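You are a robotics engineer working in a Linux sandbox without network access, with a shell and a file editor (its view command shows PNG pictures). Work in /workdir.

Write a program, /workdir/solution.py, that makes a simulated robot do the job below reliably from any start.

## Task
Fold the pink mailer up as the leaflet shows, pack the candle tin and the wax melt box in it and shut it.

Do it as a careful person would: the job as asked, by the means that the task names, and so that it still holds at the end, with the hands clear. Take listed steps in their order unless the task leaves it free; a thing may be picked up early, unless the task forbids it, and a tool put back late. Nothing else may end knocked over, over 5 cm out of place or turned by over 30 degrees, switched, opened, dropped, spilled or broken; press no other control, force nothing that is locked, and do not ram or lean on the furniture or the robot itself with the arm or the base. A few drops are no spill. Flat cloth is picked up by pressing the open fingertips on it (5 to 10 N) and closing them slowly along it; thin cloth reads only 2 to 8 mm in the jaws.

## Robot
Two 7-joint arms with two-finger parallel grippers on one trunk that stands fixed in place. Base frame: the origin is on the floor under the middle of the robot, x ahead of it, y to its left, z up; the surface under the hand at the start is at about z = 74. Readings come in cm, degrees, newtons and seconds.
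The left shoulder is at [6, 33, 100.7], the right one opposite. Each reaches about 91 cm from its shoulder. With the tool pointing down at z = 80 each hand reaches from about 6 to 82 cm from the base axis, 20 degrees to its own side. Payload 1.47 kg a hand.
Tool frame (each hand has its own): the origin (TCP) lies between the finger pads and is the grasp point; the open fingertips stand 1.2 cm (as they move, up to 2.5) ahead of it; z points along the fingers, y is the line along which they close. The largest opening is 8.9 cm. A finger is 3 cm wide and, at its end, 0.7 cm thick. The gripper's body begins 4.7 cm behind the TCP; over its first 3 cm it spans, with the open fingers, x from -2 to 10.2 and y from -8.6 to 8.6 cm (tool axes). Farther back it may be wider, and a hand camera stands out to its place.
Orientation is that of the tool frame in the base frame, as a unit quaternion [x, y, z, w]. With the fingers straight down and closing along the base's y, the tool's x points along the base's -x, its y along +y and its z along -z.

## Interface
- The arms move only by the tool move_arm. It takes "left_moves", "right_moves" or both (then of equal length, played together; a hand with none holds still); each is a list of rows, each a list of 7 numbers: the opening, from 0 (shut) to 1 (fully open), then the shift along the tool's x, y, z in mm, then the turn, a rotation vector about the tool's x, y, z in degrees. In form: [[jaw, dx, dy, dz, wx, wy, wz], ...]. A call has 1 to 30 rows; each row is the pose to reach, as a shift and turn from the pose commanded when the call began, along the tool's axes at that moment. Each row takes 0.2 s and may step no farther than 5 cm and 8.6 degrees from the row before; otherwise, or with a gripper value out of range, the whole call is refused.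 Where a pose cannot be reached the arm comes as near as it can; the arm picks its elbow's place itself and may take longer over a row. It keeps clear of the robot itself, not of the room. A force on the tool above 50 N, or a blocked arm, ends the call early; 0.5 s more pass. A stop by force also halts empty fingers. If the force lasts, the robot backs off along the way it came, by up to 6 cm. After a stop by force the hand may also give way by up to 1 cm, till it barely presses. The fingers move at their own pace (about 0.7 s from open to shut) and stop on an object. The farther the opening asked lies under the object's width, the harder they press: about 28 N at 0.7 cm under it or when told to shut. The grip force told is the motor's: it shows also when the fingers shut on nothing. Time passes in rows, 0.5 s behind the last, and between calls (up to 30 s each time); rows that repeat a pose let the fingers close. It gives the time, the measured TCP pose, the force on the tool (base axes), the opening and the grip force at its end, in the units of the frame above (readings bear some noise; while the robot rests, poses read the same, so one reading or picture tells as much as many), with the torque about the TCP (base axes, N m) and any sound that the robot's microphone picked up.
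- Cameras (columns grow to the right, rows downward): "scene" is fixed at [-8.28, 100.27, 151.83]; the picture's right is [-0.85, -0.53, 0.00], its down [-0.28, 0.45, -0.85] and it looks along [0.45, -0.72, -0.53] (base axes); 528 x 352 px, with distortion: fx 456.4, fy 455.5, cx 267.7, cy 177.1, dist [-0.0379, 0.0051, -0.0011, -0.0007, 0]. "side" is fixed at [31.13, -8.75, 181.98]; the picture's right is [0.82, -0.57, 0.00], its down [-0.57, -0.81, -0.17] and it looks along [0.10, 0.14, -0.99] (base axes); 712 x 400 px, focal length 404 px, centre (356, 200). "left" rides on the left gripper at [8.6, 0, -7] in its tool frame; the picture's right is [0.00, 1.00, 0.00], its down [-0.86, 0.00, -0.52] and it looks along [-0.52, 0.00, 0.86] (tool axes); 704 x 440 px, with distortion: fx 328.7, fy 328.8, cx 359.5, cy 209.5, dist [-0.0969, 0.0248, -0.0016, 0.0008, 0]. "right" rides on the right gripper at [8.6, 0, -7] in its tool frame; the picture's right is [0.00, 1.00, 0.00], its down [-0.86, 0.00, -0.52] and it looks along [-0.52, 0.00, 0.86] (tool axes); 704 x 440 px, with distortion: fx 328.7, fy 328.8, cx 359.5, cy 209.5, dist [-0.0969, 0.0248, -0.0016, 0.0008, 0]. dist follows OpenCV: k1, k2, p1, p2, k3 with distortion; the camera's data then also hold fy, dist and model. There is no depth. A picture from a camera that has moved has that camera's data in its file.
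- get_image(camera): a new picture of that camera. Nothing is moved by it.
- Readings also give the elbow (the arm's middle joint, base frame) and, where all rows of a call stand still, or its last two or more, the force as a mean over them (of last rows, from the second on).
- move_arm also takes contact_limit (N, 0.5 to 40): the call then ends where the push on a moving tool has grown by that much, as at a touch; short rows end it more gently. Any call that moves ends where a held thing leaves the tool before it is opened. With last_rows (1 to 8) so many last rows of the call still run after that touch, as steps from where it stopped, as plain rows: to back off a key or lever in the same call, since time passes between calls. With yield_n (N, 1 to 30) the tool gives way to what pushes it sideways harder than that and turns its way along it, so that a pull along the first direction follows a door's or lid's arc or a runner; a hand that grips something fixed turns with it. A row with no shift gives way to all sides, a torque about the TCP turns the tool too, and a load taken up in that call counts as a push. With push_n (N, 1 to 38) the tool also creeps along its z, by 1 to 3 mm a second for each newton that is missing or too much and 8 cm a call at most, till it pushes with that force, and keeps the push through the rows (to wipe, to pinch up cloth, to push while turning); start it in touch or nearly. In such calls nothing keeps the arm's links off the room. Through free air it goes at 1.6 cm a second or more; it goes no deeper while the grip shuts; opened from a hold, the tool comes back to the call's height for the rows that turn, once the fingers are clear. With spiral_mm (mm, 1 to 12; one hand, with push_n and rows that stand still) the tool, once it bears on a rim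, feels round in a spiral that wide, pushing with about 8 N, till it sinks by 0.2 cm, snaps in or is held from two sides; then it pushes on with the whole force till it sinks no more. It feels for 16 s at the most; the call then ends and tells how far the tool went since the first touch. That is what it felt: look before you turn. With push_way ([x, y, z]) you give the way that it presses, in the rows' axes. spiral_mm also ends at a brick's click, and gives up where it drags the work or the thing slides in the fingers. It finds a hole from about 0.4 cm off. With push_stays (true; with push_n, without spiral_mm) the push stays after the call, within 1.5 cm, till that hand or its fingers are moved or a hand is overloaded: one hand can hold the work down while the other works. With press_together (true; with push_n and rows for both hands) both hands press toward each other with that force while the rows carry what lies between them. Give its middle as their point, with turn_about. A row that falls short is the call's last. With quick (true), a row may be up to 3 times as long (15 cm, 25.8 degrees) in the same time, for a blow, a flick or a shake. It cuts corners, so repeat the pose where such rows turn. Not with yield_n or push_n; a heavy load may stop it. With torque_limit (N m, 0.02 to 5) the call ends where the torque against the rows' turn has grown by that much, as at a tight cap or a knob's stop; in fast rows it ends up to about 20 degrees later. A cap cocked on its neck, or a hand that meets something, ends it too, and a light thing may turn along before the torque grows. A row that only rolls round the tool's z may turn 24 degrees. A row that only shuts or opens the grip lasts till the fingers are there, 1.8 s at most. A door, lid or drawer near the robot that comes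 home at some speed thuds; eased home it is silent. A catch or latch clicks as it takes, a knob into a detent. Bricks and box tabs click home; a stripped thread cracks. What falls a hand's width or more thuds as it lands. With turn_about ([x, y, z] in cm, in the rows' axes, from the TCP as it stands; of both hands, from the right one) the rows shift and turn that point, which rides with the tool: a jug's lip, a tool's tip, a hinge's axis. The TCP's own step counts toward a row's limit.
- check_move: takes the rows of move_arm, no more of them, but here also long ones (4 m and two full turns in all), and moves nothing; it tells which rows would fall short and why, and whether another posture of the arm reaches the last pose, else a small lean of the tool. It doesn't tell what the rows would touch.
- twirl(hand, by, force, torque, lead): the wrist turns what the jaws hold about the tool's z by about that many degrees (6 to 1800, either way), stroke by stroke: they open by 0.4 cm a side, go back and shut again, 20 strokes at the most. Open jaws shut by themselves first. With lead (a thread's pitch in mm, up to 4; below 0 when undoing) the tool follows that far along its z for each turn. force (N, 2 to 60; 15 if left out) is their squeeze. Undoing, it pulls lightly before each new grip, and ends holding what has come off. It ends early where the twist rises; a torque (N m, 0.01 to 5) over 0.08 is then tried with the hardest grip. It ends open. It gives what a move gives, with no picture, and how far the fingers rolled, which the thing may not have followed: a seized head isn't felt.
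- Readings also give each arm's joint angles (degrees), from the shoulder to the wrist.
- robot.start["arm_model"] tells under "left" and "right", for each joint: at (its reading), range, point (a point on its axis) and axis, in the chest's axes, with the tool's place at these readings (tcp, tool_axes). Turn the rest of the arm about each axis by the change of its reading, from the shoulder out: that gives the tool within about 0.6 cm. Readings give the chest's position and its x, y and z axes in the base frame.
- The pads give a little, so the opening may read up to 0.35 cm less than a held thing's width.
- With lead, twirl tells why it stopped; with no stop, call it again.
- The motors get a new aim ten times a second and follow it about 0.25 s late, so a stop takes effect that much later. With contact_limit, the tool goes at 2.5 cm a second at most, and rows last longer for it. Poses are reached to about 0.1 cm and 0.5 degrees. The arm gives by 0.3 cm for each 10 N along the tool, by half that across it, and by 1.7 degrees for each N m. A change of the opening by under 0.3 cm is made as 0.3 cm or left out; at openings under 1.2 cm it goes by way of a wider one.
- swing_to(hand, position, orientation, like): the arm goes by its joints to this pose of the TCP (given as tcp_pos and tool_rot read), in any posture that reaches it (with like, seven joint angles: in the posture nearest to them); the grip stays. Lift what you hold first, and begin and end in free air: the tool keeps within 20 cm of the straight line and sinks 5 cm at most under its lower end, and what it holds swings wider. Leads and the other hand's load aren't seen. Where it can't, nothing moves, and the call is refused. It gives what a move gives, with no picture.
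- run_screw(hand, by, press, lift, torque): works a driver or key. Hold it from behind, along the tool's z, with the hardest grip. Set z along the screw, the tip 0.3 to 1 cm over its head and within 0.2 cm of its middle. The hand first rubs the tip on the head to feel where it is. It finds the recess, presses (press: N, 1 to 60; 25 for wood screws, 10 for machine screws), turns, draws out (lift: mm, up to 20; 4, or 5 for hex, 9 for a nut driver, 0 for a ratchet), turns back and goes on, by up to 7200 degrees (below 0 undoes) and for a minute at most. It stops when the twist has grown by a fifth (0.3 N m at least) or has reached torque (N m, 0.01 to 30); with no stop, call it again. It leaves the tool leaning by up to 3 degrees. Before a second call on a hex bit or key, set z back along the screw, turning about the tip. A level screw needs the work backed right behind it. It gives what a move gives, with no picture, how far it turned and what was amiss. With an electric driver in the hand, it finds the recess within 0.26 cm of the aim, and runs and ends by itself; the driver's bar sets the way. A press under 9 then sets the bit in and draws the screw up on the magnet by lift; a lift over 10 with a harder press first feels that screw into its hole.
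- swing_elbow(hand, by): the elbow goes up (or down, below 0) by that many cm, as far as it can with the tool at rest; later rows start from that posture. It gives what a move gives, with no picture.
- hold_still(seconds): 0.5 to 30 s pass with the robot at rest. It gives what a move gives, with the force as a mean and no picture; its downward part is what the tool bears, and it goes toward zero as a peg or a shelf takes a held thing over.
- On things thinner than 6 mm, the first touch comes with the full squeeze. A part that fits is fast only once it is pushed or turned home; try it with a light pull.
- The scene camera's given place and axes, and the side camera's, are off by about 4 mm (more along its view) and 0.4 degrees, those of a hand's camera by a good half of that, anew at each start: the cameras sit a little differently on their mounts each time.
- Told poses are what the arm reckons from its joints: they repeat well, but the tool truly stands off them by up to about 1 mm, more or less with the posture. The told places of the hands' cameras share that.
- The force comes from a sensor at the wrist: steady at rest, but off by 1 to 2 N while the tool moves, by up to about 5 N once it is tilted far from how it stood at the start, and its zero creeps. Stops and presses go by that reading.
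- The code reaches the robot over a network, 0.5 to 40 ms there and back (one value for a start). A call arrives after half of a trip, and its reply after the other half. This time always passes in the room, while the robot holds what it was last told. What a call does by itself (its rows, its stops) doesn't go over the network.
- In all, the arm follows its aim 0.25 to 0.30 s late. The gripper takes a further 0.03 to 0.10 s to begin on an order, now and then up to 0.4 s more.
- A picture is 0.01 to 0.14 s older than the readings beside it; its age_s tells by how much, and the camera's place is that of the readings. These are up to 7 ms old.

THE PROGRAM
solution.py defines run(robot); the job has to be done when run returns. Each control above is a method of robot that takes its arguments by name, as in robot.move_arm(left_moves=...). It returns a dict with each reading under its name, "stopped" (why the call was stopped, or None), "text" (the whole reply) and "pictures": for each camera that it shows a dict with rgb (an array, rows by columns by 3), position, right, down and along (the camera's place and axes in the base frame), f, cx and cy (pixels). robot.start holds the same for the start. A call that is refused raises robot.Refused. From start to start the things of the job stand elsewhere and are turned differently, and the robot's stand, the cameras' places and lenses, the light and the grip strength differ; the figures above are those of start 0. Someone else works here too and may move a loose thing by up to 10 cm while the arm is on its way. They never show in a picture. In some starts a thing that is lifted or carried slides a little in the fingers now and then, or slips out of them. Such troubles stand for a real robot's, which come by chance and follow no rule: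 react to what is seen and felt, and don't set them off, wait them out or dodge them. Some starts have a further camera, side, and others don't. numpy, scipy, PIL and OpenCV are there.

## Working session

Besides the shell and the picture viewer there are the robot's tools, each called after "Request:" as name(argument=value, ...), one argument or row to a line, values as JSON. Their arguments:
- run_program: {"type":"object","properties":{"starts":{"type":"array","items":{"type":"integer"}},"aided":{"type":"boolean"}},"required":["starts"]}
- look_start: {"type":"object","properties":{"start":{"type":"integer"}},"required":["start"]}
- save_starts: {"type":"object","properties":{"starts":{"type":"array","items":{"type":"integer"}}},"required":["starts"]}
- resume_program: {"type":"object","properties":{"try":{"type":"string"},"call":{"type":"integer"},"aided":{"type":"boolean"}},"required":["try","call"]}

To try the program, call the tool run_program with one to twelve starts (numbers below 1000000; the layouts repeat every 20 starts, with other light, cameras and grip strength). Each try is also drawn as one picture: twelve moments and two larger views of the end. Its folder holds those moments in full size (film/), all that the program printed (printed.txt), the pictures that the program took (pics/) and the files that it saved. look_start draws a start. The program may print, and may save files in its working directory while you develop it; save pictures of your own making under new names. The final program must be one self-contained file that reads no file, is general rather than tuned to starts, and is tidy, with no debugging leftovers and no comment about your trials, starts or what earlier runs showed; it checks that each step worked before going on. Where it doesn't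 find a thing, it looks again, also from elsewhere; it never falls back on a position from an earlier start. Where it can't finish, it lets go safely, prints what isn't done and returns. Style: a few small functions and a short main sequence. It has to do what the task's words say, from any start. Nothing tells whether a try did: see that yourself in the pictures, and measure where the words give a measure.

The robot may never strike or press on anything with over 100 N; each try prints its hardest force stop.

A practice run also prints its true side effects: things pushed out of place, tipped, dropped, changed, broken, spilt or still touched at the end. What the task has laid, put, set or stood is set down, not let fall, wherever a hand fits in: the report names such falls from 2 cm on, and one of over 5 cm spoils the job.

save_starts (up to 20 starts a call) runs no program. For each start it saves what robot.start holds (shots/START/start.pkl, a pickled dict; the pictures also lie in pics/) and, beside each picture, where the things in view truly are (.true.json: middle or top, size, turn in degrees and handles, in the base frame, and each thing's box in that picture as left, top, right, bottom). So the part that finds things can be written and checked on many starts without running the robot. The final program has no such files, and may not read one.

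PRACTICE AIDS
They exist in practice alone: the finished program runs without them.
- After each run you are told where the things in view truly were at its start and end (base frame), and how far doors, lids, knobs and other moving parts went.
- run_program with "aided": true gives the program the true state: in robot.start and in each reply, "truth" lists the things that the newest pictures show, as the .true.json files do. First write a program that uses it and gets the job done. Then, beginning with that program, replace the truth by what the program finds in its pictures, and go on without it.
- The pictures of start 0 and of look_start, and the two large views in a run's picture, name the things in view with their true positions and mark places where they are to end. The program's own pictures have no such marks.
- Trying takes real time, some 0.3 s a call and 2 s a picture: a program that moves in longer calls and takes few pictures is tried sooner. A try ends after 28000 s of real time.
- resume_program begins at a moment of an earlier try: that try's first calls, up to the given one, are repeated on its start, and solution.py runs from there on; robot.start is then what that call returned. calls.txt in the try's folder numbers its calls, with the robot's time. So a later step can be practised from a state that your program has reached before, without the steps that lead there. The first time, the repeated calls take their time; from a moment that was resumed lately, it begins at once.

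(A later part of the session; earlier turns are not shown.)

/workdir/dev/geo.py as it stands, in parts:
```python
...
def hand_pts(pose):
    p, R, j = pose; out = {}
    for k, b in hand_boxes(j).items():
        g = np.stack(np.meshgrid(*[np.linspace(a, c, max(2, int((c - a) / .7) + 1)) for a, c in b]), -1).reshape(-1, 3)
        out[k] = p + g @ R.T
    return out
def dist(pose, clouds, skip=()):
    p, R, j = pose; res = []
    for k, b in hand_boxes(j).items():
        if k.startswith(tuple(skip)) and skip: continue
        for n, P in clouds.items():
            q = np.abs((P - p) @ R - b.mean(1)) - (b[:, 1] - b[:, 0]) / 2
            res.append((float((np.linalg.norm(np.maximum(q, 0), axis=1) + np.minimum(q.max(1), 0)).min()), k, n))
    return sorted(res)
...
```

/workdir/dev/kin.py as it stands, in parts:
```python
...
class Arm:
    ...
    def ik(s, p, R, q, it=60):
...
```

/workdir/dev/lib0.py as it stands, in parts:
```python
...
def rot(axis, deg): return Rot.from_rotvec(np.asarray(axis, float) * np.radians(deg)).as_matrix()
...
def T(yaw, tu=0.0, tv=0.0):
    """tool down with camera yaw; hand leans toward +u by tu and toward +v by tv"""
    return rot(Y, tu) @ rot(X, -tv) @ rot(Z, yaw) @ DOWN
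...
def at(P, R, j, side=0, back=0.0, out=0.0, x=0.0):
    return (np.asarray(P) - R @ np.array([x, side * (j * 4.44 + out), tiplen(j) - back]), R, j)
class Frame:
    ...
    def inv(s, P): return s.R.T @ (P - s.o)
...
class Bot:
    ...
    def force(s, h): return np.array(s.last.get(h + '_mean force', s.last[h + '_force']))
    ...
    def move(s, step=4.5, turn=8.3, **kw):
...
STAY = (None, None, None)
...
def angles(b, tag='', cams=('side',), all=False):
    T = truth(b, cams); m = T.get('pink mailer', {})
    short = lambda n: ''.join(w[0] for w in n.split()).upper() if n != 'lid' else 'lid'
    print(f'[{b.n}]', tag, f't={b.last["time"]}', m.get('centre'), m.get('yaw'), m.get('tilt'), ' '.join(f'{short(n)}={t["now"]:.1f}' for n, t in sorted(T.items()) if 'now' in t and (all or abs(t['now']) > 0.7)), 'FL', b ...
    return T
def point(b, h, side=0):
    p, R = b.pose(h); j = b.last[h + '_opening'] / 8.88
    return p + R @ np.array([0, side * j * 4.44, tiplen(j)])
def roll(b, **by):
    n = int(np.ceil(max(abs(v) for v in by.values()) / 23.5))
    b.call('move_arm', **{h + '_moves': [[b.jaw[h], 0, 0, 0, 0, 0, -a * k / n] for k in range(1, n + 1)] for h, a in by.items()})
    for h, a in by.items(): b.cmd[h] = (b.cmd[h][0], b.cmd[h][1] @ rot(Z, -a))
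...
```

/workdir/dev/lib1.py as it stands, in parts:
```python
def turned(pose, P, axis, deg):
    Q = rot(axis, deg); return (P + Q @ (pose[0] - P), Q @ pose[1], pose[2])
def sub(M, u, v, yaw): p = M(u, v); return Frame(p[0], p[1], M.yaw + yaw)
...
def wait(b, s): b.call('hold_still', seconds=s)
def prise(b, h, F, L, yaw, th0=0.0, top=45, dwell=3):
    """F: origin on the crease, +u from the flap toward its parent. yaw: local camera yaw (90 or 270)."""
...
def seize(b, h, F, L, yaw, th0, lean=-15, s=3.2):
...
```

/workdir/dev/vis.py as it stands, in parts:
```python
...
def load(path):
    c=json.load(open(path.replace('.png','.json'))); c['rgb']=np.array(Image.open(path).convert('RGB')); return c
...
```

View /workdir/v/a.png

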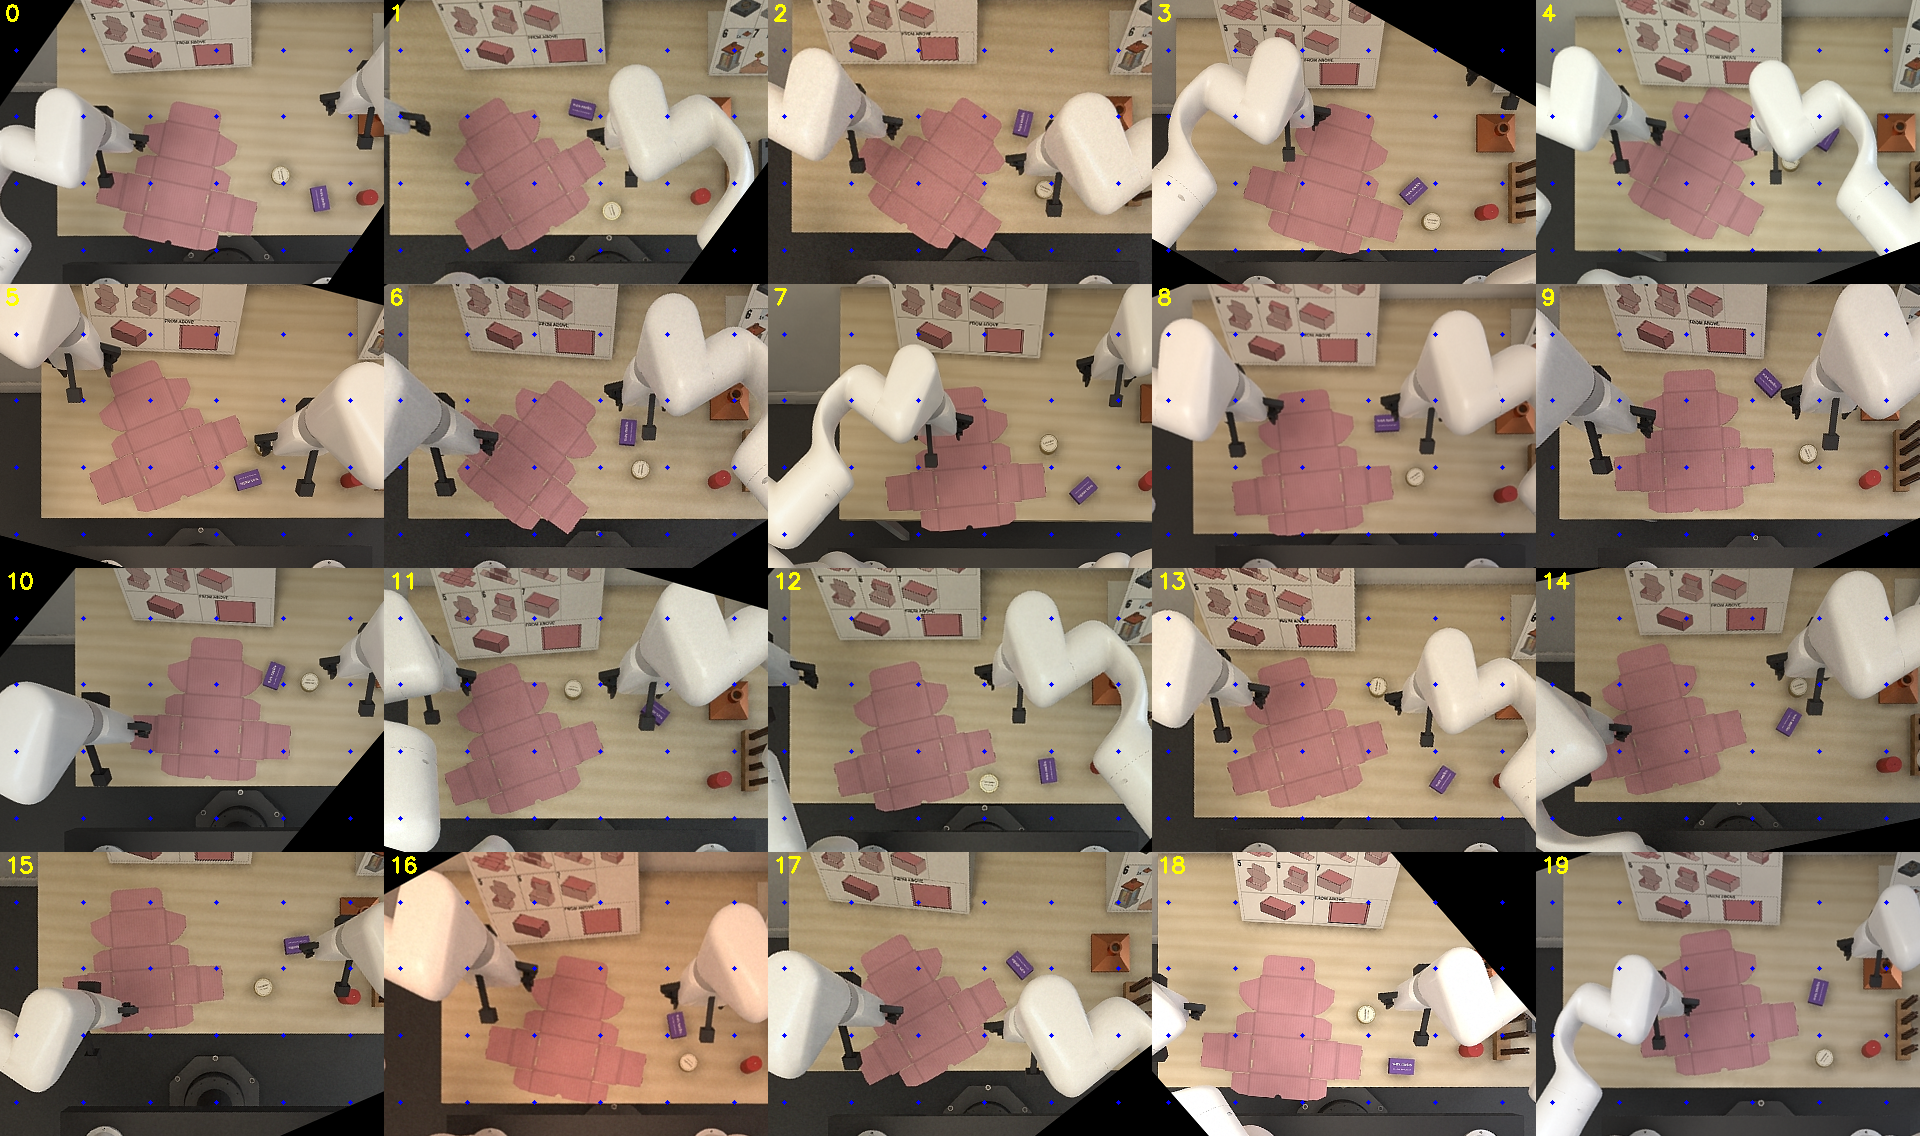

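```bash
cd /workdir
cat > dev/fake.py <<'E'
"""Offline stand-in for the robot: IK reach check and hand-hand clearance."""
import sys, pickle, numpy as np
sys.path.insert(0, '/workdir/dev')
from scipy.spatial.transform import Rotation as Rot
from kin import Arm
import geo
class Fake:
    class Refused(Exception): pass
    def __init__(s, start=19):
        S = pickle.load(open(f'/workdir/shots/{start}/start.pkl', 'rb')); s.start = S; s.t = 0.0; s.n = 0; s.clouds = None; s.skip = ('tip', 'fin')
        s.arm = {h: Arm(h) for h in ('left', 'right')}; s.q = {h: np.radians(S[h + '_joint angles']) for h in s.arm}
        s.cmd = {h: (np.array(S[h + '_tcp_pos'], float), Rot.from_quat(S[h + '_tool_rot']).as_matrix(), 1.0) for h in s.arm}; s.tag = ''
    def reply(s, stopped=None):
        r = {'time': round(s.t, 1), 'stopped': stopped, 'text': ''}
        for h, (p, R, j) in s.cmd.items():
            r.update({h + '_tcp_pos': p, h + '_tool_rot': Rot.from_matrix(R).as_quat(), h + '_force': [0, 0, 0], h + '_opening': max(0.3, j * 8.88), h + '_grasp_force': 20, h + '_joint angles': np.degrees(s.q[h])})
        return r
    def hold_still(s, seconds): s.t += seconds; return s.reply()
    def move_arm(s, **kw):
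        s.n += 1; c0 = dict(s.cmd); rows = {h: kw[h + '_moves'] for h in s.arm if h + '_moves' in kw}; N = len(next(iter(rows.values()))); s.t += 0.2 * N + 0.5
        worst = {h: (0, 0) for h in rows}; lim = {h: (99, 0) for h in rows}; near = (99,); nearm = (99,)
        for i in range(N):
            for h in rows:
                r = rows[h][i]; p0, R0, _ = c0[h]; a = s.arm[h]
                s.cmd[h] = (p0 + R0 @ np.array(r[1:4]) / 10, R0 @ Rot.from_rotvec(np.radians(r[4:])).as_matrix(), r[0])
                s.q[h], e = a.ik(*s.cmd[h][:2], s.q[h], 25); worst[h] = max(worst[h], (e, i))
                m = np.degrees(np.minimum(s.q[h] - a.lim[:, 0], a.lim[:, 1] - s.q[h])); lim[h] = min(lim[h], (m.min(), int(m.argmin()) + 1))
            if i % 2 == 0 or i == N - 1:
                if np.linalg.norm(s.cmd['left'][0] - s.cmd['right'][0]) < 45:
                    near = min(near, geo.dist(s.cmd['left'], {'o': np.vstack(list(geo.hand_pts(s.cmd['right']).values()))[::3]})[0][:2])
                for h in rows:
                    if s.clouds is not None: nearm = min(nearm, geo.dist(s.cmd[h], s.clouds, s.skip)[0])
        msg = [f'{h} UNREACH {e:.1f}@{i}' for h, (e, i) in worst.items() if e > 0.1] + [f'{h} j{j} margin {m:.0f}' for h, (m, j) in lim.items() if m < 6]
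        if near[0] < 4: msg.append(f'hands {near[0]:.1f} {near[1]}')
        if nearm[0] < 1.0: msg.append(f'card {nearm[0]:.1f} {nearm[1:]}')
        if msg: print(f'   !{s.n} {s.tag} t={s.t:.0f}', '; '.join(msg))
        return s.reply('touch' if 'contact_limit' in kw else None)
E
cat > dev/lib2.py <<'E'
def above(b, h, pose, high=14):
    """Go to a pose's place at a safe height."""
    p, R, j = pose; q = b.cmd[h][0]; z = 74 + high
    b.move(**{h: [(np.r_[q[:2], max(z, q[2])], None, None), (np.r_[p[:2], max(z, p[2])], R, j)]})
def heading(R): return np.degrees(np.arctan2(-R[1, 0], -R[0, 0]))
def yaw_to(b, h, yaw):
    """Roll the upright hand to a yaw, the way round that its wrist allows."""
    s = 1 if h == 'left' else -1; lo = -25 * s if h == 'left' else 45
    wrap = lambda a: lo + s * ((s * (a - lo)) % 360)
    d = wrap(yaw) - wrap(heading(b.cmd[h][1]))
    if abs(d) > 25: roll(b, **{h: d})
def drag(b, h, M, G, yaw=90):
    yaw_to(b, h, M.yaw + yaw)
    b.move(**{h: [at(M(0, 0, 8), M.R @ T(yaw), 0.9), at(M(0, 0, 0.8), M.R @ T(yaw), 0.9)]})
    b.move(**{h: at(M(0, 0, -1), M.R @ T(yaw), 0.9)}, contact_limit=5, step=0.2)
    p = b.cmd[h][0]
    b.move(**{h: [STAY] * 3}, push_n=10)
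    p = b.cmd[h][0]
    b.move(**{h: [(p + G.o - M.o, G.R @ T(yaw), None), STAY]}, step=1.5, turn=4, push_n=10); print('drag', b.force(h))
    b.move(**{h: (b.cmd[h][0] + 10 * Z, None, None)})
def swing(b, h, F, a0, a1, hold=0, step=5):
    g = (*b.cmd[h], b.jaw[h]); n = int(np.ceil(abs(a1 - a0) / step))
    b.move(**{h: [turned(g, F(0, 0, 0.15), F.R @ Y, a - a0) for a in np.linspace(a0, a1, n + 1)[1:]] + [STAY]})
    if hold: wait(b, hold)
E
cat > dev/e1.py <<'E'
def run(robot):
    b = Bot(robot); G = Frame(39, 11, 15)
    M = locate(b, 'start')
    drag(b, 'left', M, G); M = locate(b, 'dragged')
    F = sub(M, 0, 16.91, -90); yaw_to(b, 'left', M.yaw); prise(b, 'left', F, 6.74, 90, dwell=1)
    b.move(left=(M(0, 25, 25), None, None)); M = locate(b, 'L inner')
    F = sub(M, 0, -16.91, 90); prise(b, 'right', F, 6.74, 270, dwell=1)
    b.move(right=(M(0, -25, 25), None, None)); M = locate(b, 'R inner')
    F = sub(M, -5.65, 3.5, 0); yaw_to(b, 'left', M.yaw + 90); prise(b, 'left', F, 6.85, 90, dwell=1); M = locate(b, 'front')
    F = sub(M, -5.65, 3.5, 0); seize(b, 'left', F, 6.85, 90, 19); M = locate(b, 'seized'); print(b.last['left_opening'])
    F = sub(M, -5.65, 0, 0)
    swing(b, 'left', F, 75, 130); locate(b, '130')
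    swing(b, 'left', F, 130, 140); locate(b, '140')
    swing(b, 'left', F, 140, 146, 7); locate(b, '146')
    swing(b, 'left', F, 146, 85); locate(b, '85')
    b.move(left=[(None, None, 0.4)] * 2 + [(b.cmd['left'][0] + 10 * Z, None, 0.4)]); locate(b, 'rel')
E
cat > dev/mk.sh <<'E'
cd /workdir; cat dev/lib0.py dev/lib1.py dev/lib2.py dev/e1.py > solution.py
E
cat > dev/dry.py <<'E'
import sys, os; sys.path.insert(0, '/workdir/dev'); os.chdir('/tmp')
from fake import Fake
import numpy as np
src = open('/workdir/solution.py').read(); ns = {}; exec(src, ns)
r = Fake(int(sys.argv[1]) if len(sys.argv) > 1 else 19); G = [float(a) for a in sys.argv[2:5]] or [39, 11, 15]
def locate(b, tag='', cams=None): r.tag = 'after ' + tag; return ns['Frame'](*G)
def bear(b, h, force, reach=1.5): return b.cmd[h][0] - 0.7 * ns['Z'], -1.0 * ns['Z']
ns.update(locate=locate, bear=bear, angles=lambda b, tag='', *a, **k: setattr(r, 'tag', 'after ' + tag), print=lambda *a, **k: None, FAKE=r)
ns['run'](r); print('time', r.t)
E
sh dev/mk.sh; time python3 dev/dry.py
```

```text
   !15 after L inner t=34 right UNREACH 0.3@22; right j1 margin 1
   !16 after L inner t=38 right j1 margin 5
time 73.99999999999999
real	0m0.772s
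user	0m0.851s
sys	0m0.049s
```

Request:
run_program(
  starts=[19],
  aided=true,
)

```text
start 19: the program ran to its end; ended at 93 s after 49 calls; force stops 0; side effects: none; picture: runs/028_start19/film.png
truly, at the start (base frame, cm): pink mailer middle [42.1, 11.2, 74.1], turned -82.0 degrees; candle tin middle [33.5, -20.5, 75.3], turned -38.0 degrees; pink mailer inside top [42.5, 11.2, 74.3], turned -82.0 degrees; wax melt box middle [53.2, -18.7, 75.0], turned -15.0 degrees; grooved post middle [48.7, -44.0, 80.8], turned -90.0 degrees; lantern roof middle [59.9, -38.0, 76.7], turned -90.0 degrees; grooved post middle [44.2, -44.0, 80.8], turned -90.0 degrees; grooved post middle [39.7, -44.0, 80.8], turned -90.0 degrees; pink mailer left outer wall middle [40.3, 23.8, 74.1], turned to -0.0 degrees (shut 90.0, open 0.0); red pillar candle middle [35.9, -34.0, 77.5], turned 90.0 degrees; pink mailer left wall top middle [39.8, 27.6, 74.1], turned to 0.0 degrees (shut 90.0, open 0.0); pink mailer left back ear middle [49.4, 23.8, 74.1], turned to 0.0 degrees (shut 90.0, open 0.0); pink mailer left front ear middle [31.6, 21.3, 74.1], turned to -0.0 degrees (shut 90.0, open 0.0); pink mailer left inner wall middle [39.2, 31.3, 74.1], turned to 0.0 degrees (shut 90.0, open 0.0); pink mailer back wall middle [51.2, 12.5, 74.1], turned to -0.0 degrees (shut 90.0, open 0.0); post holder middle [41.9, -44.0, 75.2], turned -90.0 degrees
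truly, at the end (base frame, cm): pink mailer middle [41.9, 11.1, 74.2], turned -79.0 degrees; candle tin middle [33.5, -20.5, 75.3], turned -38.0 degrees; pink mailer inside top [42.3, 11.2, 74.3], turned -79.0 degrees; wax melt box middle [53.2, -18.7, 75.0], turned -15.0 degrees; pink mailer front wall middle [33.0, 9.5, 74.2], turned to -0.0 degrees (shut 90.0, open 0.0); pink mailer left front ear middle [31.0, 20.8, 74.2], turned to 0.2 degrees (shut 90.0, open 0.0); pink mailer left outer wall middle [39.6, 23.7, 74.2], turned to 0.1 degrees (shut 90.0, open 0.0); pink mailer right front ear middle [35.2, -1.8, 74.2], turned to 0.3 degrees (shut 90.0, open 0.0); pink mailer left wall top middle [38.9, 27.4, 74.2], turned to -0.5 degrees (shut 90.0, open 0.0); pink mailer left inner wall middle [38.2, 30.9, 75.2], turned to 17.9 degrees (shut 90.0, open 0.0); pink mailer back wall middle [50.9, 12.8, 74.2], turned to -0.0 degrees (shut 90.0, open 0.0); pink mailer right inner wall middle [45.6, -8.7, 75.2], turned to 18.0 degrees (shut 90.0, open 0.0); pink mailer right outer wall middle [44.3, -1.5, 74.2], turned to 0.1 degrees (shut 90.0, open 0.0); pink mailer left back ear middle [48.6, 24.1, 74.2], turned to 0.1 degrees (shut 90.0, open 0.0); pink mailer right wall top middle [45.0, -5.2, 74.2], turned to -0.7 degrees (shut 90.0, open 0.0); pink mailer right back ear middle [52.9, 1.5, 74.2], turned to 0.0 degrees (shut 90.0, open 0.0)
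truly, parts that move: pink mailer left outer wall turns from 90 (shut) to 0 (open) degrees: -0 at the start, -0.1 to 0.1 on the way, 0.1 at the end; pink mailer left wall top turns from 90 (shut) to 0 (open) degrees: 0 at the start, -0.6 to 2 on the way, -0.5 at the end; pink mailer left back ear turns from 90 (shut) to 0 (open) degrees: 0 at the start, 0 to 0.1 on the way, 0.1 at the end; pink mailer left front ear turns from 90 (shut) to 0 (open) degrees: -0 at the start, -0 to 0.2 on the way, 0.2 at the end; pink mailer left inner wall turns from 90 (shut) to 0 (open) degrees: 0 at the start, 0 to 42 on the way, 17.9 at the end; pink mailer back wall turns from 90 (shut) to 0 (open) degrees: -0 at the start, -0 to -0 on the way, -0 at the end; pink mailer front wall turns from 90 (shut) to 0 (open) degrees: 0 at the start, 0 to 0.1 on the way, -0 at the end; pink mailer right outer wall turns from 90 (shut) to 0 (open) degrees: -0 at the start, -0.1 to 0.1 on the way, 0.1 at the end
[1] start t=0.0 [42.1, 11.2, 74.1] -82.0 0  FL [0. 0. 0.] FR [0. 0. 0.]
  # 4 stopped in row 5 (left hand): touch
drag [3.4 0.  8.7]
  # 7 stopped in row 3 (left hand): the held thing left the tool; 
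[8] dragged t=8.7 [40.4, 11.0, 74.2] -78.0 0  FL [-0.1  0.3 -0.2] FR [ 0.3  0.2 -0.2]
  # 11 stopped in row 6 (left hand): touch
prised [-0.48  0.14 -0.78] [-0.33  4.46 16.3 ] 6.08 12.2
[18] L inner t=28.1 [40.2, 10.4, 74.2] -79.0 0 LIW=18.0 FL [-0.2  0.4  0.1] FR [-0.2  0.1 -0.1]
  # 20 stopped in row 6 (right hand): touch
prised [-0.3  -0.32 -1.07] [ 3.53 -5.23 21.01] 6.08 14.2
[27] R inner t=47.2 [40.0, 10.6, 74.2] -79.0 0 LIW=18.0 RIW=18.0 RWT=-0.9 FL [ 0.3  0.3 -0.1] FR [ 0.2  0.1 -0.2]
  # 30 stopped in row 6 (left hand): touch
prised [-0.32  0.32 -0.66] [-0.94  0.63  1.07] 6.0 0.1
[36] front t=66.1 [40.3, 10.9, 74.2] -79.0 0 LIW=18.0 RIW=18.0 RWT=-0.8 FL [-0.2  0.5 -0.1] FR [-0.2  0.2 -0.1]
[38] seized t=74.4 [41.9, 11.1, 74.2] -79.0 0 LIW=17.9 RIW=18.0 FL [-0.16  0.22  0.42] FR [ 0.04  0.09 -0.02]
0.0
[40] 130 t=77.4 [41.9, 11.1, 74.2] -79.0 0 LIW=17.9 FL [-0.2  1.  -1.3] FR [0.  0.2 0. ]
[42] 140 t=78.6 [41.9, 11.1, 74.2] -79.0 0 LIW=17.9 FL [-0.1  0.7 -1.5] FR [ 0.   0.1 -0.2]
[45] 146 t=87.3 [41.9, 11.1, 74.2] -79.0 0 LIW=17.9 FL [-0.23  0.85 -1.52] FR [ 0.04  0.16 -0.26]
[47] 85 t=90.7 [41.9, 11.1, 74.2] -79.0 0 LIW=17.9 RIW=18.0 FL [0.  0.2 0.3] FR [ 0.1  0.4 -0.3]
[49] rel t=92.6 [41.9, 11.1, 74.2] -79.0 0 LIW=17.9 RIW=18.0 FL [-0.2  0.1  0.5] FR [-0.2  0.1 -0.1]
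```

```bash
cd /workdir; grep -A1 -E '^(4|5|6|7|29|30|31|32|33) ' runs/028_start19/log.txt | cut -c1-220
```

```text
4 move_arm t=5.2 ["stopped in row 5 (left hand): the force on the tool changed by as much as was asked; the commanded pose now lies on the row's line, as far along as the tool got"]
   left p=[42.19 11.19 75.92] F=[-0.2  0.4  0.9] open=7.95 g=0.3 q=[ 28  14   3 139  -2  26 -50]
--
5 move_arm t=6.4 []
   left p=[42.23 11.2  75.83] F=[-1.43  2.    8.08] open=8.13 g=5.0 q=[ 27  15   3 139  -2  26 -50]
--
6 move_arm t=7.7 []
   left p=[39.51 10.83 75.81] F=[3.4 0.  8.7] open=8.13 g=3.8 q=[ 31  12   3 144  -2  24 -40]
--
7 move_arm t=8.7 ['stopped in row 3 (left hand): the held thing left the tool; the commanded pose is now the measured one']
   left p=[39.06 11.01 82.83] F=[-0.1  0.3 -0.2] open=7.95 g=0.1 q=[ 30   0   4 143   0  37 -41]
--
29 move_arm t=50.9 []
   left p=[30.19 12.15 76.69] F=[ 1.1 -0.3  0.2] open=7.23 g=0.1 q=[  6  -3  36 161  -1  20 -36]
--
30 move_arm t=52.6 ["stopped in row 6 (left hand): the force on the tool changed by as much as was asked; the commanded pose now lies on the row's line, as far along as the tool got"]
   left p=[30.27 12.19 76.04] F=[ 0.4 -0.3  1.5] open=7.28 g=0.5 q=[  5  -1  36 161  -4  18 -33]
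--
31 move_arm t=54.3 []
   left p=[30.19 12.16 75.84] F=[-4.04  3.97 18.06] open=7.55 g=7.6 q=[  5  -1  36 161  -5  18 -33]
--
32 move_arm t=56.1 []
   left p=[30.01 12.16 76.15] F=[-14.7  -0.5  33.3] open=6.53 g=18.0 q=[  5  -2  36 161  -2  19 -35]
--
33 move_arm t=61.6 []
   left p=[33.19 13.28 77.88] F=[-0.94  0.63  1.07] open=6.0 g=0.1 q=[ -5  24  28 126  12  68 -63]
```

View /workdir/runs/028_start19/film.png

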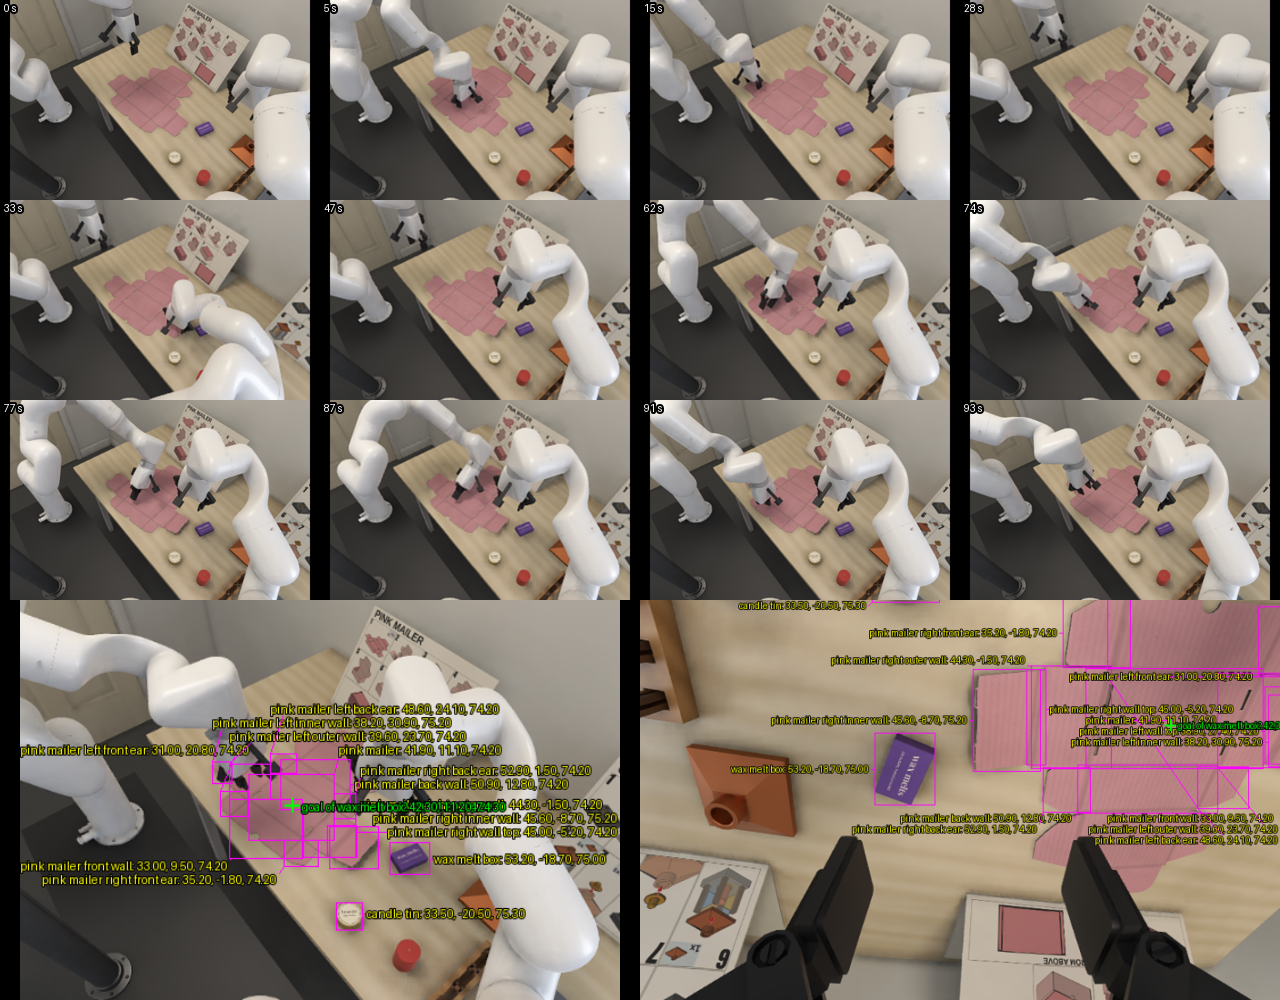

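```bash
cd /workdir; cat > dev/e1.py <<'E'
def rd(b, h, F, tag):
    print(f'    {tag} in={F.inv(point(b, h, -b.o))} out={F.inv(point(b, h, b.o))} F={F.R.T @ b.force(h)} M={F.R.T @ np.array(b.last[h + "_moment"])} o={b.last[h + "_opening"]} g={b.last[h + "_grasp_force"]}')
def probe(b, h, F, L, yaw, f1, f2, tilt, sq, bias, pad=0.1):
    o = b.o = 1 if yaw % 360 == 90 else -1; e = F.R @ X; C = np.array([pad + 0.6, 0, 0.3])
    def pose(l, d, gap, squeeze=0.0):
        w = L + pad + gap
        return at(F(*(C + rot(Y, l) @ [-0.6 - squeeze / 2, 0, 0])) + d, F.R @ T(yaw, l + tilt, 0), (w - squeeze) / 8.88, -o)
    b.move(**{h: [pose(0, 2 * Z, 0.35), pose(0, 0.6 * Z, 0.35)]})
    b.move(**{h: pose(0, -1 * Z, 0.35)}, contact_limit=4, step=0.2)
    z = (b.cmd[h][0] - pose(0, 0 * Z, 0.35)[0]) * Z; f0 = b.force(h)
    b.move(**{h: [pose(0, z - 0.25 * Z, 0.35), pose(0, z - 0.25 * Z, 0.35), pose(0, z - 0.25 * Z, 0, 0), STAY, STAY]}); rd(b, h, F, 'light')
    f = b.force(h); k = np.clip((f[2] - f0[2]) / 0.25, 12, 35); d = z - (0.25 + (f2 - f[2]) / k) * Z
    b.move(**{h: [pose(0, d, 0, 0), pose(0, d + bias * e, 0, sq), STAY, STAY]}); rd(b, h, F, 'hard ')
    b.move(**{h: [pose(l, d + bias * e, 0, sq) for l in np.arange(1.5, 10, 1.5)] + [STAY] * 2}); rd(b, h, F, 'up   ')
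    angles(b, f'f={f2} tilt={tilt} sq={sq} bias={bias} z={z[2]:.2f} k={k:.0f}', ('scene',))
    b.move(**{h: [pose(4, d, 0, sq), pose(0, z, 0, 0), pose(0, z + 1 * Z, 0.35), pose(0, 3 * Z, 0.35)]})
def run(robot):
    b = Bot(robot); M = locate(b, 'start'); yaw_to(b, 'left', M.yaw + 90)
    for f2, tilt, sq, bias in [(20, -3, 0.5, 0), (20, -2, 0.5, 0), (20, -4, 0.5, 0), (20, -3, 0.5, 0.3), (12, -3, 0.35, 0), (28, -3, 0.7, 0)]:
        F = sub(M, -5.65, 3.5, 0); probe(b, 'left', F, 6.85, 90, 7, f2, tilt, sq, bias); M = locate(b, '  ->')
E
sh dev/mk.sh; sed -n 25,30p runs/028_start19/calls.txt
```

```text
25 45.8 s move_arm
26 47.2 s move_arm
27 47.2 s get_image
28 48.6 s move_arm
29 50.9 s move_arm
30 52.6 s move_arm
```

Request:
resume_program(
  try="028_start19",
  call=26,
  aided=true,
)

```text
start 19: the program ran to its end; ended at 103 s after 50 calls; force stops 1, the hardest at 50 N; side effects: none; picture: runs/029_start19/film.png
truly, at the start (base frame, cm): pink mailer middle [42.1, 11.2, 74.1], turned -82.0 degrees; candle tin middle [33.5, -20.5, 75.3], turned -38.0 degrees; pink mailer inside top [42.5, 11.2, 74.3], turned -82.0 degrees; wax melt box middle [53.2, -18.7, 75.0], turned -15.0 degrees; grooved post middle [48.7, -44.0, 80.8], turned -90.0 degrees; lantern roof middle [59.9, -38.0, 76.7], turned -90.0 degrees; grooved post middle [44.2, -44.0, 80.8], turned -90.0 degrees; grooved post middle [39.7, -44.0, 80.8], turned -90.0 degrees; pink mailer left outer wall middle [40.3, 23.8, 74.1], turned to -0.0 degrees (shut 90.0, open 0.0); red pillar candle middle [35.9, -34.0, 77.5], turned 90.0 degrees; pink mailer left wall top middle [39.8, 27.6, 74.1], turned to 0.0 degrees (shut 90.0, open 0.0); pink mailer left back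 ear middle [49.4, 23.8, 74.1], turned to 0.0 degrees (shut 90.0, open 0.0); pink mailer left front ear middle [31.6, 21.3, 74.1], turned to -0.0 degrees (shut 90.0, open 0.0); pink mailer left inner wall middle [39.2, 31.3, 74.1], turned to 0.0 degrees (shut 90.0, open 0.0); pink mailer back wall middle [51.2, 12.5, 74.1], turned to -0.0 degrees (shut 90.0, open 0.0); post holder middle [41.9, -44.0, 75.2], turned -90.0 degrees
truly, at the end (base frame, cm): pink mailer middle [42.3, 11.3, 74.2], turned -80.0 degrees; candle tin middle [33.5, -20.5, 75.3], turned -38.0 degrees; pink mailer inside top [42.7, 11.4, 74.3], turned -80.0 degrees; wax melt box middle [53.2, -18.7, 75.0], turned -15.0 degrees; pink mailer front wall middle [33.4, 9.7, 74.2], turned to 0.0 degrees (shut 90.0, open 0.0); pink mailer left front ear middle [31.4, 21.0, 74.2], turned to 0.2 degrees (shut 90.0, open 0.0); pink mailer left outer wall middle [40.0, 23.9, 74.2], turned to 0.1 degrees (shut 90.0, open 0.0); pink mailer right front ear middle [35.6, -1.6, 74.2], turned to 0.0 degrees (shut 90.0, open 0.0); pink mailer left wall top middle [39.3, 27.6, 74.2], turned to -0.6 degrees (shut 90.0, open 0.0); pink mailer right outer wall middle [44.7, -1.3, 74.2], turned to 0.1 degrees (shut 90.0, open 0.0); pink mailer left inner wall middle [38.7, 31.1, 75.2], turned to 17.9 degrees (shut 90.0, open 0.0); pink mailer back wall middle [51.3, 13.0, 74.2], turned to -0.0 degrees (shut 90.0, open 0.0); pink mailer left back ear middle [49.1, 24.3, 74.2], turned to 0.1 degrees (shut 90.0, open 0.0); pink mailer right wall top middle [45.3, -5.0, 74.2], turned to -0.7 degrees (shut 90.0, open 0.0); pink mailer right inner wall middle [46.0, -8.5, 75.2], turned to 18.0 degrees (shut 90.0, open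 0.0); pink mailer right back ear middle [53.2, 1.6, 74.2], turned to 0.0 degrees (shut 90.0, open 0.0)
truly, parts that move: pink mailer left outer wall turns from 90 (shut) to 0 (open) degrees: -0 at the start, -0.1 to 0.2 on the way, 0.1 at the end; pink mailer left wall top turns from 90 (shut) to 0 (open) degrees: 0 at the start, -0.6 to 2 on the way, -0.6 at the end; pink mailer left back ear turns from 90 (shut) to 0 (open) degrees: 0 at the start, 0 to 0.1 on the way, 0.1 at the end; pink mailer left front ear turns from 90 (shut) to 0 (open) degrees: -0 at the start, -0 to 0.2 on the way, 0.2 at the end; pink mailer left inner wall turns from 90 (shut) to 0 (open) degrees: 0 at the start, 0 to 42 on the way, 17.9 at the end; pink mailer back wall turns from 90 (shut) to 0 (open) degrees: -0 at the start, -0.1 to -0 on the way, -0 at the end; pink mailer front wall turns from 90 (shut) to 0 (open) degrees: 0 at the start, 0 to 8.8 on the way, 0 at the end; pink mailer right outer wall turns from 90 (shut) to 0 (open) degrees: -0 at the start, -0.1 to 0.2 on the way, 0.1 at the end
 0.  ] o=6.48 g=0.4
[24] f=20 tilt=-4 sq=0.5 bias=0 z=0.25 k=35 t=75.9 [40.8, 10.8, 74.2] -79.0 0 LIW=17.9 RIW=18.0 RWT=-0.8 FL [-0.61 -0.13  1.79] FR [-0.14  0.25 -0.19]
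[26]   -> t=77.3 [40.9, 10.9, 74.2] -79.0 0 LIW=17.9 RIW=18.0 RWT=-0.8 FL [-0.3  0.2 -0.1] FR [-0.3  0.3 -0.1]
  # 28 stopped in row 5 (left hand): touch
    light in=[ 0.01 -0.08  0.29] out=[-7.14 -0.04 -0.  ] F=[-4.9   0.92 10.71] M=[-0.09  0.55 -0.03] o=7.15 g=5.1
    hard  in=[ 0.03 -0.14  0.25] out=[-6.55 -0.1  -0.02] F=[-8.37  0.66 16.84] M=[-0.02  0.52  0.05] o=6.59 g=7.1
  # 31 stopped in row 7 (left hand): the held thing left the tool; 
    up    in=[ 0.22 -0.05  0.31] out=[-6.07 -0.02  0.87] F=[0.03 0.71 0.4 ] M=[-0.05 -0.02  0.02] o=6.32 g=0.2
[32] f=20 tilt=-3 sq=0.5 bias=0.3 z=0.10 k=35 t=84.8 [41.5, 11.0, 74.2] -79.0 0 LIW=17.9 RIW=18.0 FL [-0.1  0.7  0.4] FR [0.3 0.3 0. ]
[34]   -> t=86.2 [41.5, 11.0, 74.2] -79.0 0 LIW=17.9 RIW=18.0 FL [-0.3  0.3 -0.2] FR [0.1 0.3 0. ]
  # 36 stopped in row 5 (left hand): touch
    light in=[ 0.01 -0.14  0.31] out=[-7.19 -0.1   0.  ] F=[-5.75 -0.51 10.67] M=[-0.08  0.57  0.03] o=7.2 g=5.6
    hard  in=[-0.07 -0.17  0.29] out=[-6.81 -0.13  0.01] F=[-4.7  -0.59 10.64] M=[-0.06  0.51  0.04] o=6.75 g=4.9
  # 39 stopped in row 5 (left hand): the held thing left the tool; 
    up    in=[-0.07  0.03  0.31] out=[-6.66  0.03  0.61] F=[-0.06  0.22  0.8 ] M=[-0.04 -0.06 -0.01] o=6.59 g=0.1
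[40] f=12 tilt=-3 sq=0.35 bias=0 z=0.09 k=35 t=93.3 [41.7, 11.1, 74.2] -79.0 0 FW=1.3 LIW=17.9 RIW=18.0 FL [-0.1  0.2  0.8] FR [-0.1  0.3  0. ]
[42]   -> t=94.7 [41.7, 11.1, 74.2] -79.0 0 FW=1.3 LIW=17.9 RIW=18.0 FL [-0.2  0.2  0. ] FR [0. 0. 0.]
  # 44 stopped in row 5 (left hand): touch
    light in=[ 0.04 -0.2   0.36] out=[-7.11 -0.15  0.01] F=[-4.64 -1.39 10.84] M=[-0.05  0.51  0.06] o=7.15 g=5.7
    hard  in=[-0.33 -0.28  0.22] out=[-7.02 -0.19 -0.02] F=[-10.37   5.95  30.56] M=[ 0.03  0.9  -0.14] o=6.69 g=17.2
  # 47 stops so far: 1, the hardest at 50 N | stopped in row 3 (left hand): the force on the tool passed its limit at 50 N (the readings are from after the stop); 
    up    in=[-0.59 -0.38  0.31] out=[-6.35 -0.32  0.07] F=[-1.12  0.52  6.3 ] M=[ 0.06 -0.03  0.03] o=5.76 g=11.2
[48] f=28 tilt=-3 sq=0.7 bias=0 z=0.08 k=35 t=101.7 [42.3, 11.1, 74.2] -79.0 0 LIW=17.9 RIW=18.0 FL [-1.2  0.3  6.3] FR [-0.1  0.3 -0.3]
  # 49 stops so far: 1, the hardest at 50 N
[50]   -> t=103.1 [42.3, 11.3, 74.2] -80.0 0 LIW=17.9 RIW=18.0 FL [-0.2  0.3  0.3] FR [0.1 0.  0. ]
```

```bash
cd /workdir; grep -v -e '->' runs/029_start19/printed.txt | cut -c1-190 | head -24
```

```text
[1] start t=47.2 [40.0, 10.6, 74.2] -79.0 0 LIW=18.0 RIW=18.0 RWT=-0.9 FL [ 0.3  0.3 -0.1] FR [ 0.2  0.1 -0.2]
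  # 4 stopped in row 5 (left hand): touch
    light in=[-0.02 -0.07  0.29] out=[-7.09 -0.04  0.  ] F=[-4.55  0.32  9.68] M=[-0.03  0.53 -0.02] o=7.07 g=5.1
    hard  in=[-0.22 -0.08  0.23] out=[-6.86 -0.06 -0.03] F=[-5.91  4.44 19.52] M=[ 0.03  0.56 -0.08] o=6.64 g=10.1
  # 7 stopped in row 7 (left hand): the held thing left the tool; 
    up    in=[-0.06 -0.04  0.33] out=[-6.46 -0.06  0.92] F=[-0.31 -0.04  1.7 ] M=[-0.05 -0.01  0.  ] o=6.43 g=0.4
[8] f=20 tilt=-3 sq=0.5 bias=0 z=0.13 k=34 t=57.5 [40.2, 10.7, 74.2] -79.0 0 LIW=18.0 RIW=18.0 RWT=-0.9 FL [-0.3 -0.1  1.7] FR [0.  0.2 0. ]
  # 12 stopped in row 5 (left hand): touch
    light in=[ 0.19 -0.05  0.24] out=[-6.88 -0.05  0.01] F=[-1.74  0.92  7.07] M=[-0.03  0.09  0.03] o=7.07 g=3.1
    hard  in=[ 0.04 -0.12  0.25] out=[-6.75 -0.1  -0.  ] F=[-6.64  5.07 23.05] M=[ 0.1   0.16 -0.01] o=6.8 g=17.0
    up    in=[ 0.01 -0.15  0.28] out=[-6.7  -0.11  1.  ] F=[-5.98  1.74 14.46] M=[-0.07 -0.51  0.05] o=6.75 g=13.4
[16] f=20 tilt=-2 sq=0.5 bias=0 z=0.00 k=25 t=66.6 [40.4, 10.6, 74.1] -79.0 0 FW=8.8 LIW=18.0 RIW=18.0 RWT=-0.8 FL [-6.2   0.56 14.46] FR [ 0.06  0.11 -0.12]
  # 20 stopped in row 4 (left hand): touch
    light in=[ 0.03 -0.07  0.36] out=[-7.16 -0.   -0.01] F=[-5.8   4.06 13.11] M=[-0.03  0.66 -0.16] o=7.2 g=6.6
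    hard  in=[-0.33 -0.1   0.28] out=[-7.12 -0.01  0.  ] F=[-10.23   8.77  24.32] M=[-0.1   1.05 -0.42] o=6.8 g=10.4
    up    in=[-0.14  0.04  0.29] out=[-6.6   0.06  0.79] F=[-0.62 -0.01  1.79] M=[-0.08 -0.06  0.  ] o=6.48 g=0.4
[24] f=20 tilt=-4 sq=0.5 bias=0 z=0.25 k=35 t=75.9 [40.8, 10.8, 74.2] -79.0 0 LIW=17.9 RIW=18.0 RWT=-0.8 FL [-0.61 -0.13  1.79] FR [-0.14  0.25 -0.19]
  # 28 stopped in row 5 (left hand): touch
    light in=[ 0.01 -0.08  0.29] out=[-7.14 -0.04 -0.  ] F=[-4.9   0.92 10.71] M=[-0.09  0.55 -0.03] o=7.15 g=5.1
    hard  in=[ 0.03 -0.14  0.25] out=[-6.55 -0.1  -0.02] F=[-8.37  0.66 16.84] M=[-0.02  0.52  0.05] o=6.59 g=7.1
  # 31 stopped in row 7 (left hand): the held thing left the tool; 
    up    in=[ 0.22 -0.05  0.31] out=[-6.07 -0.02  0.87] F=[0.03 0.71 0.4 ] M=[-0.05 -0.02  0.02] o=6.32 g=0.2
[32] f=20 tilt=-3 sq=0.5 bias=0.3 z=0.10 k=35 t=84.8 [41.5, 11.0, 74.2] -79.0 0 LIW=17.9 RIW=18.0 FL [-0.1  0.7  0.4] FR [0.3 0.3 0. ]
  # 36 stopped in row 5 (left hand): touch
```

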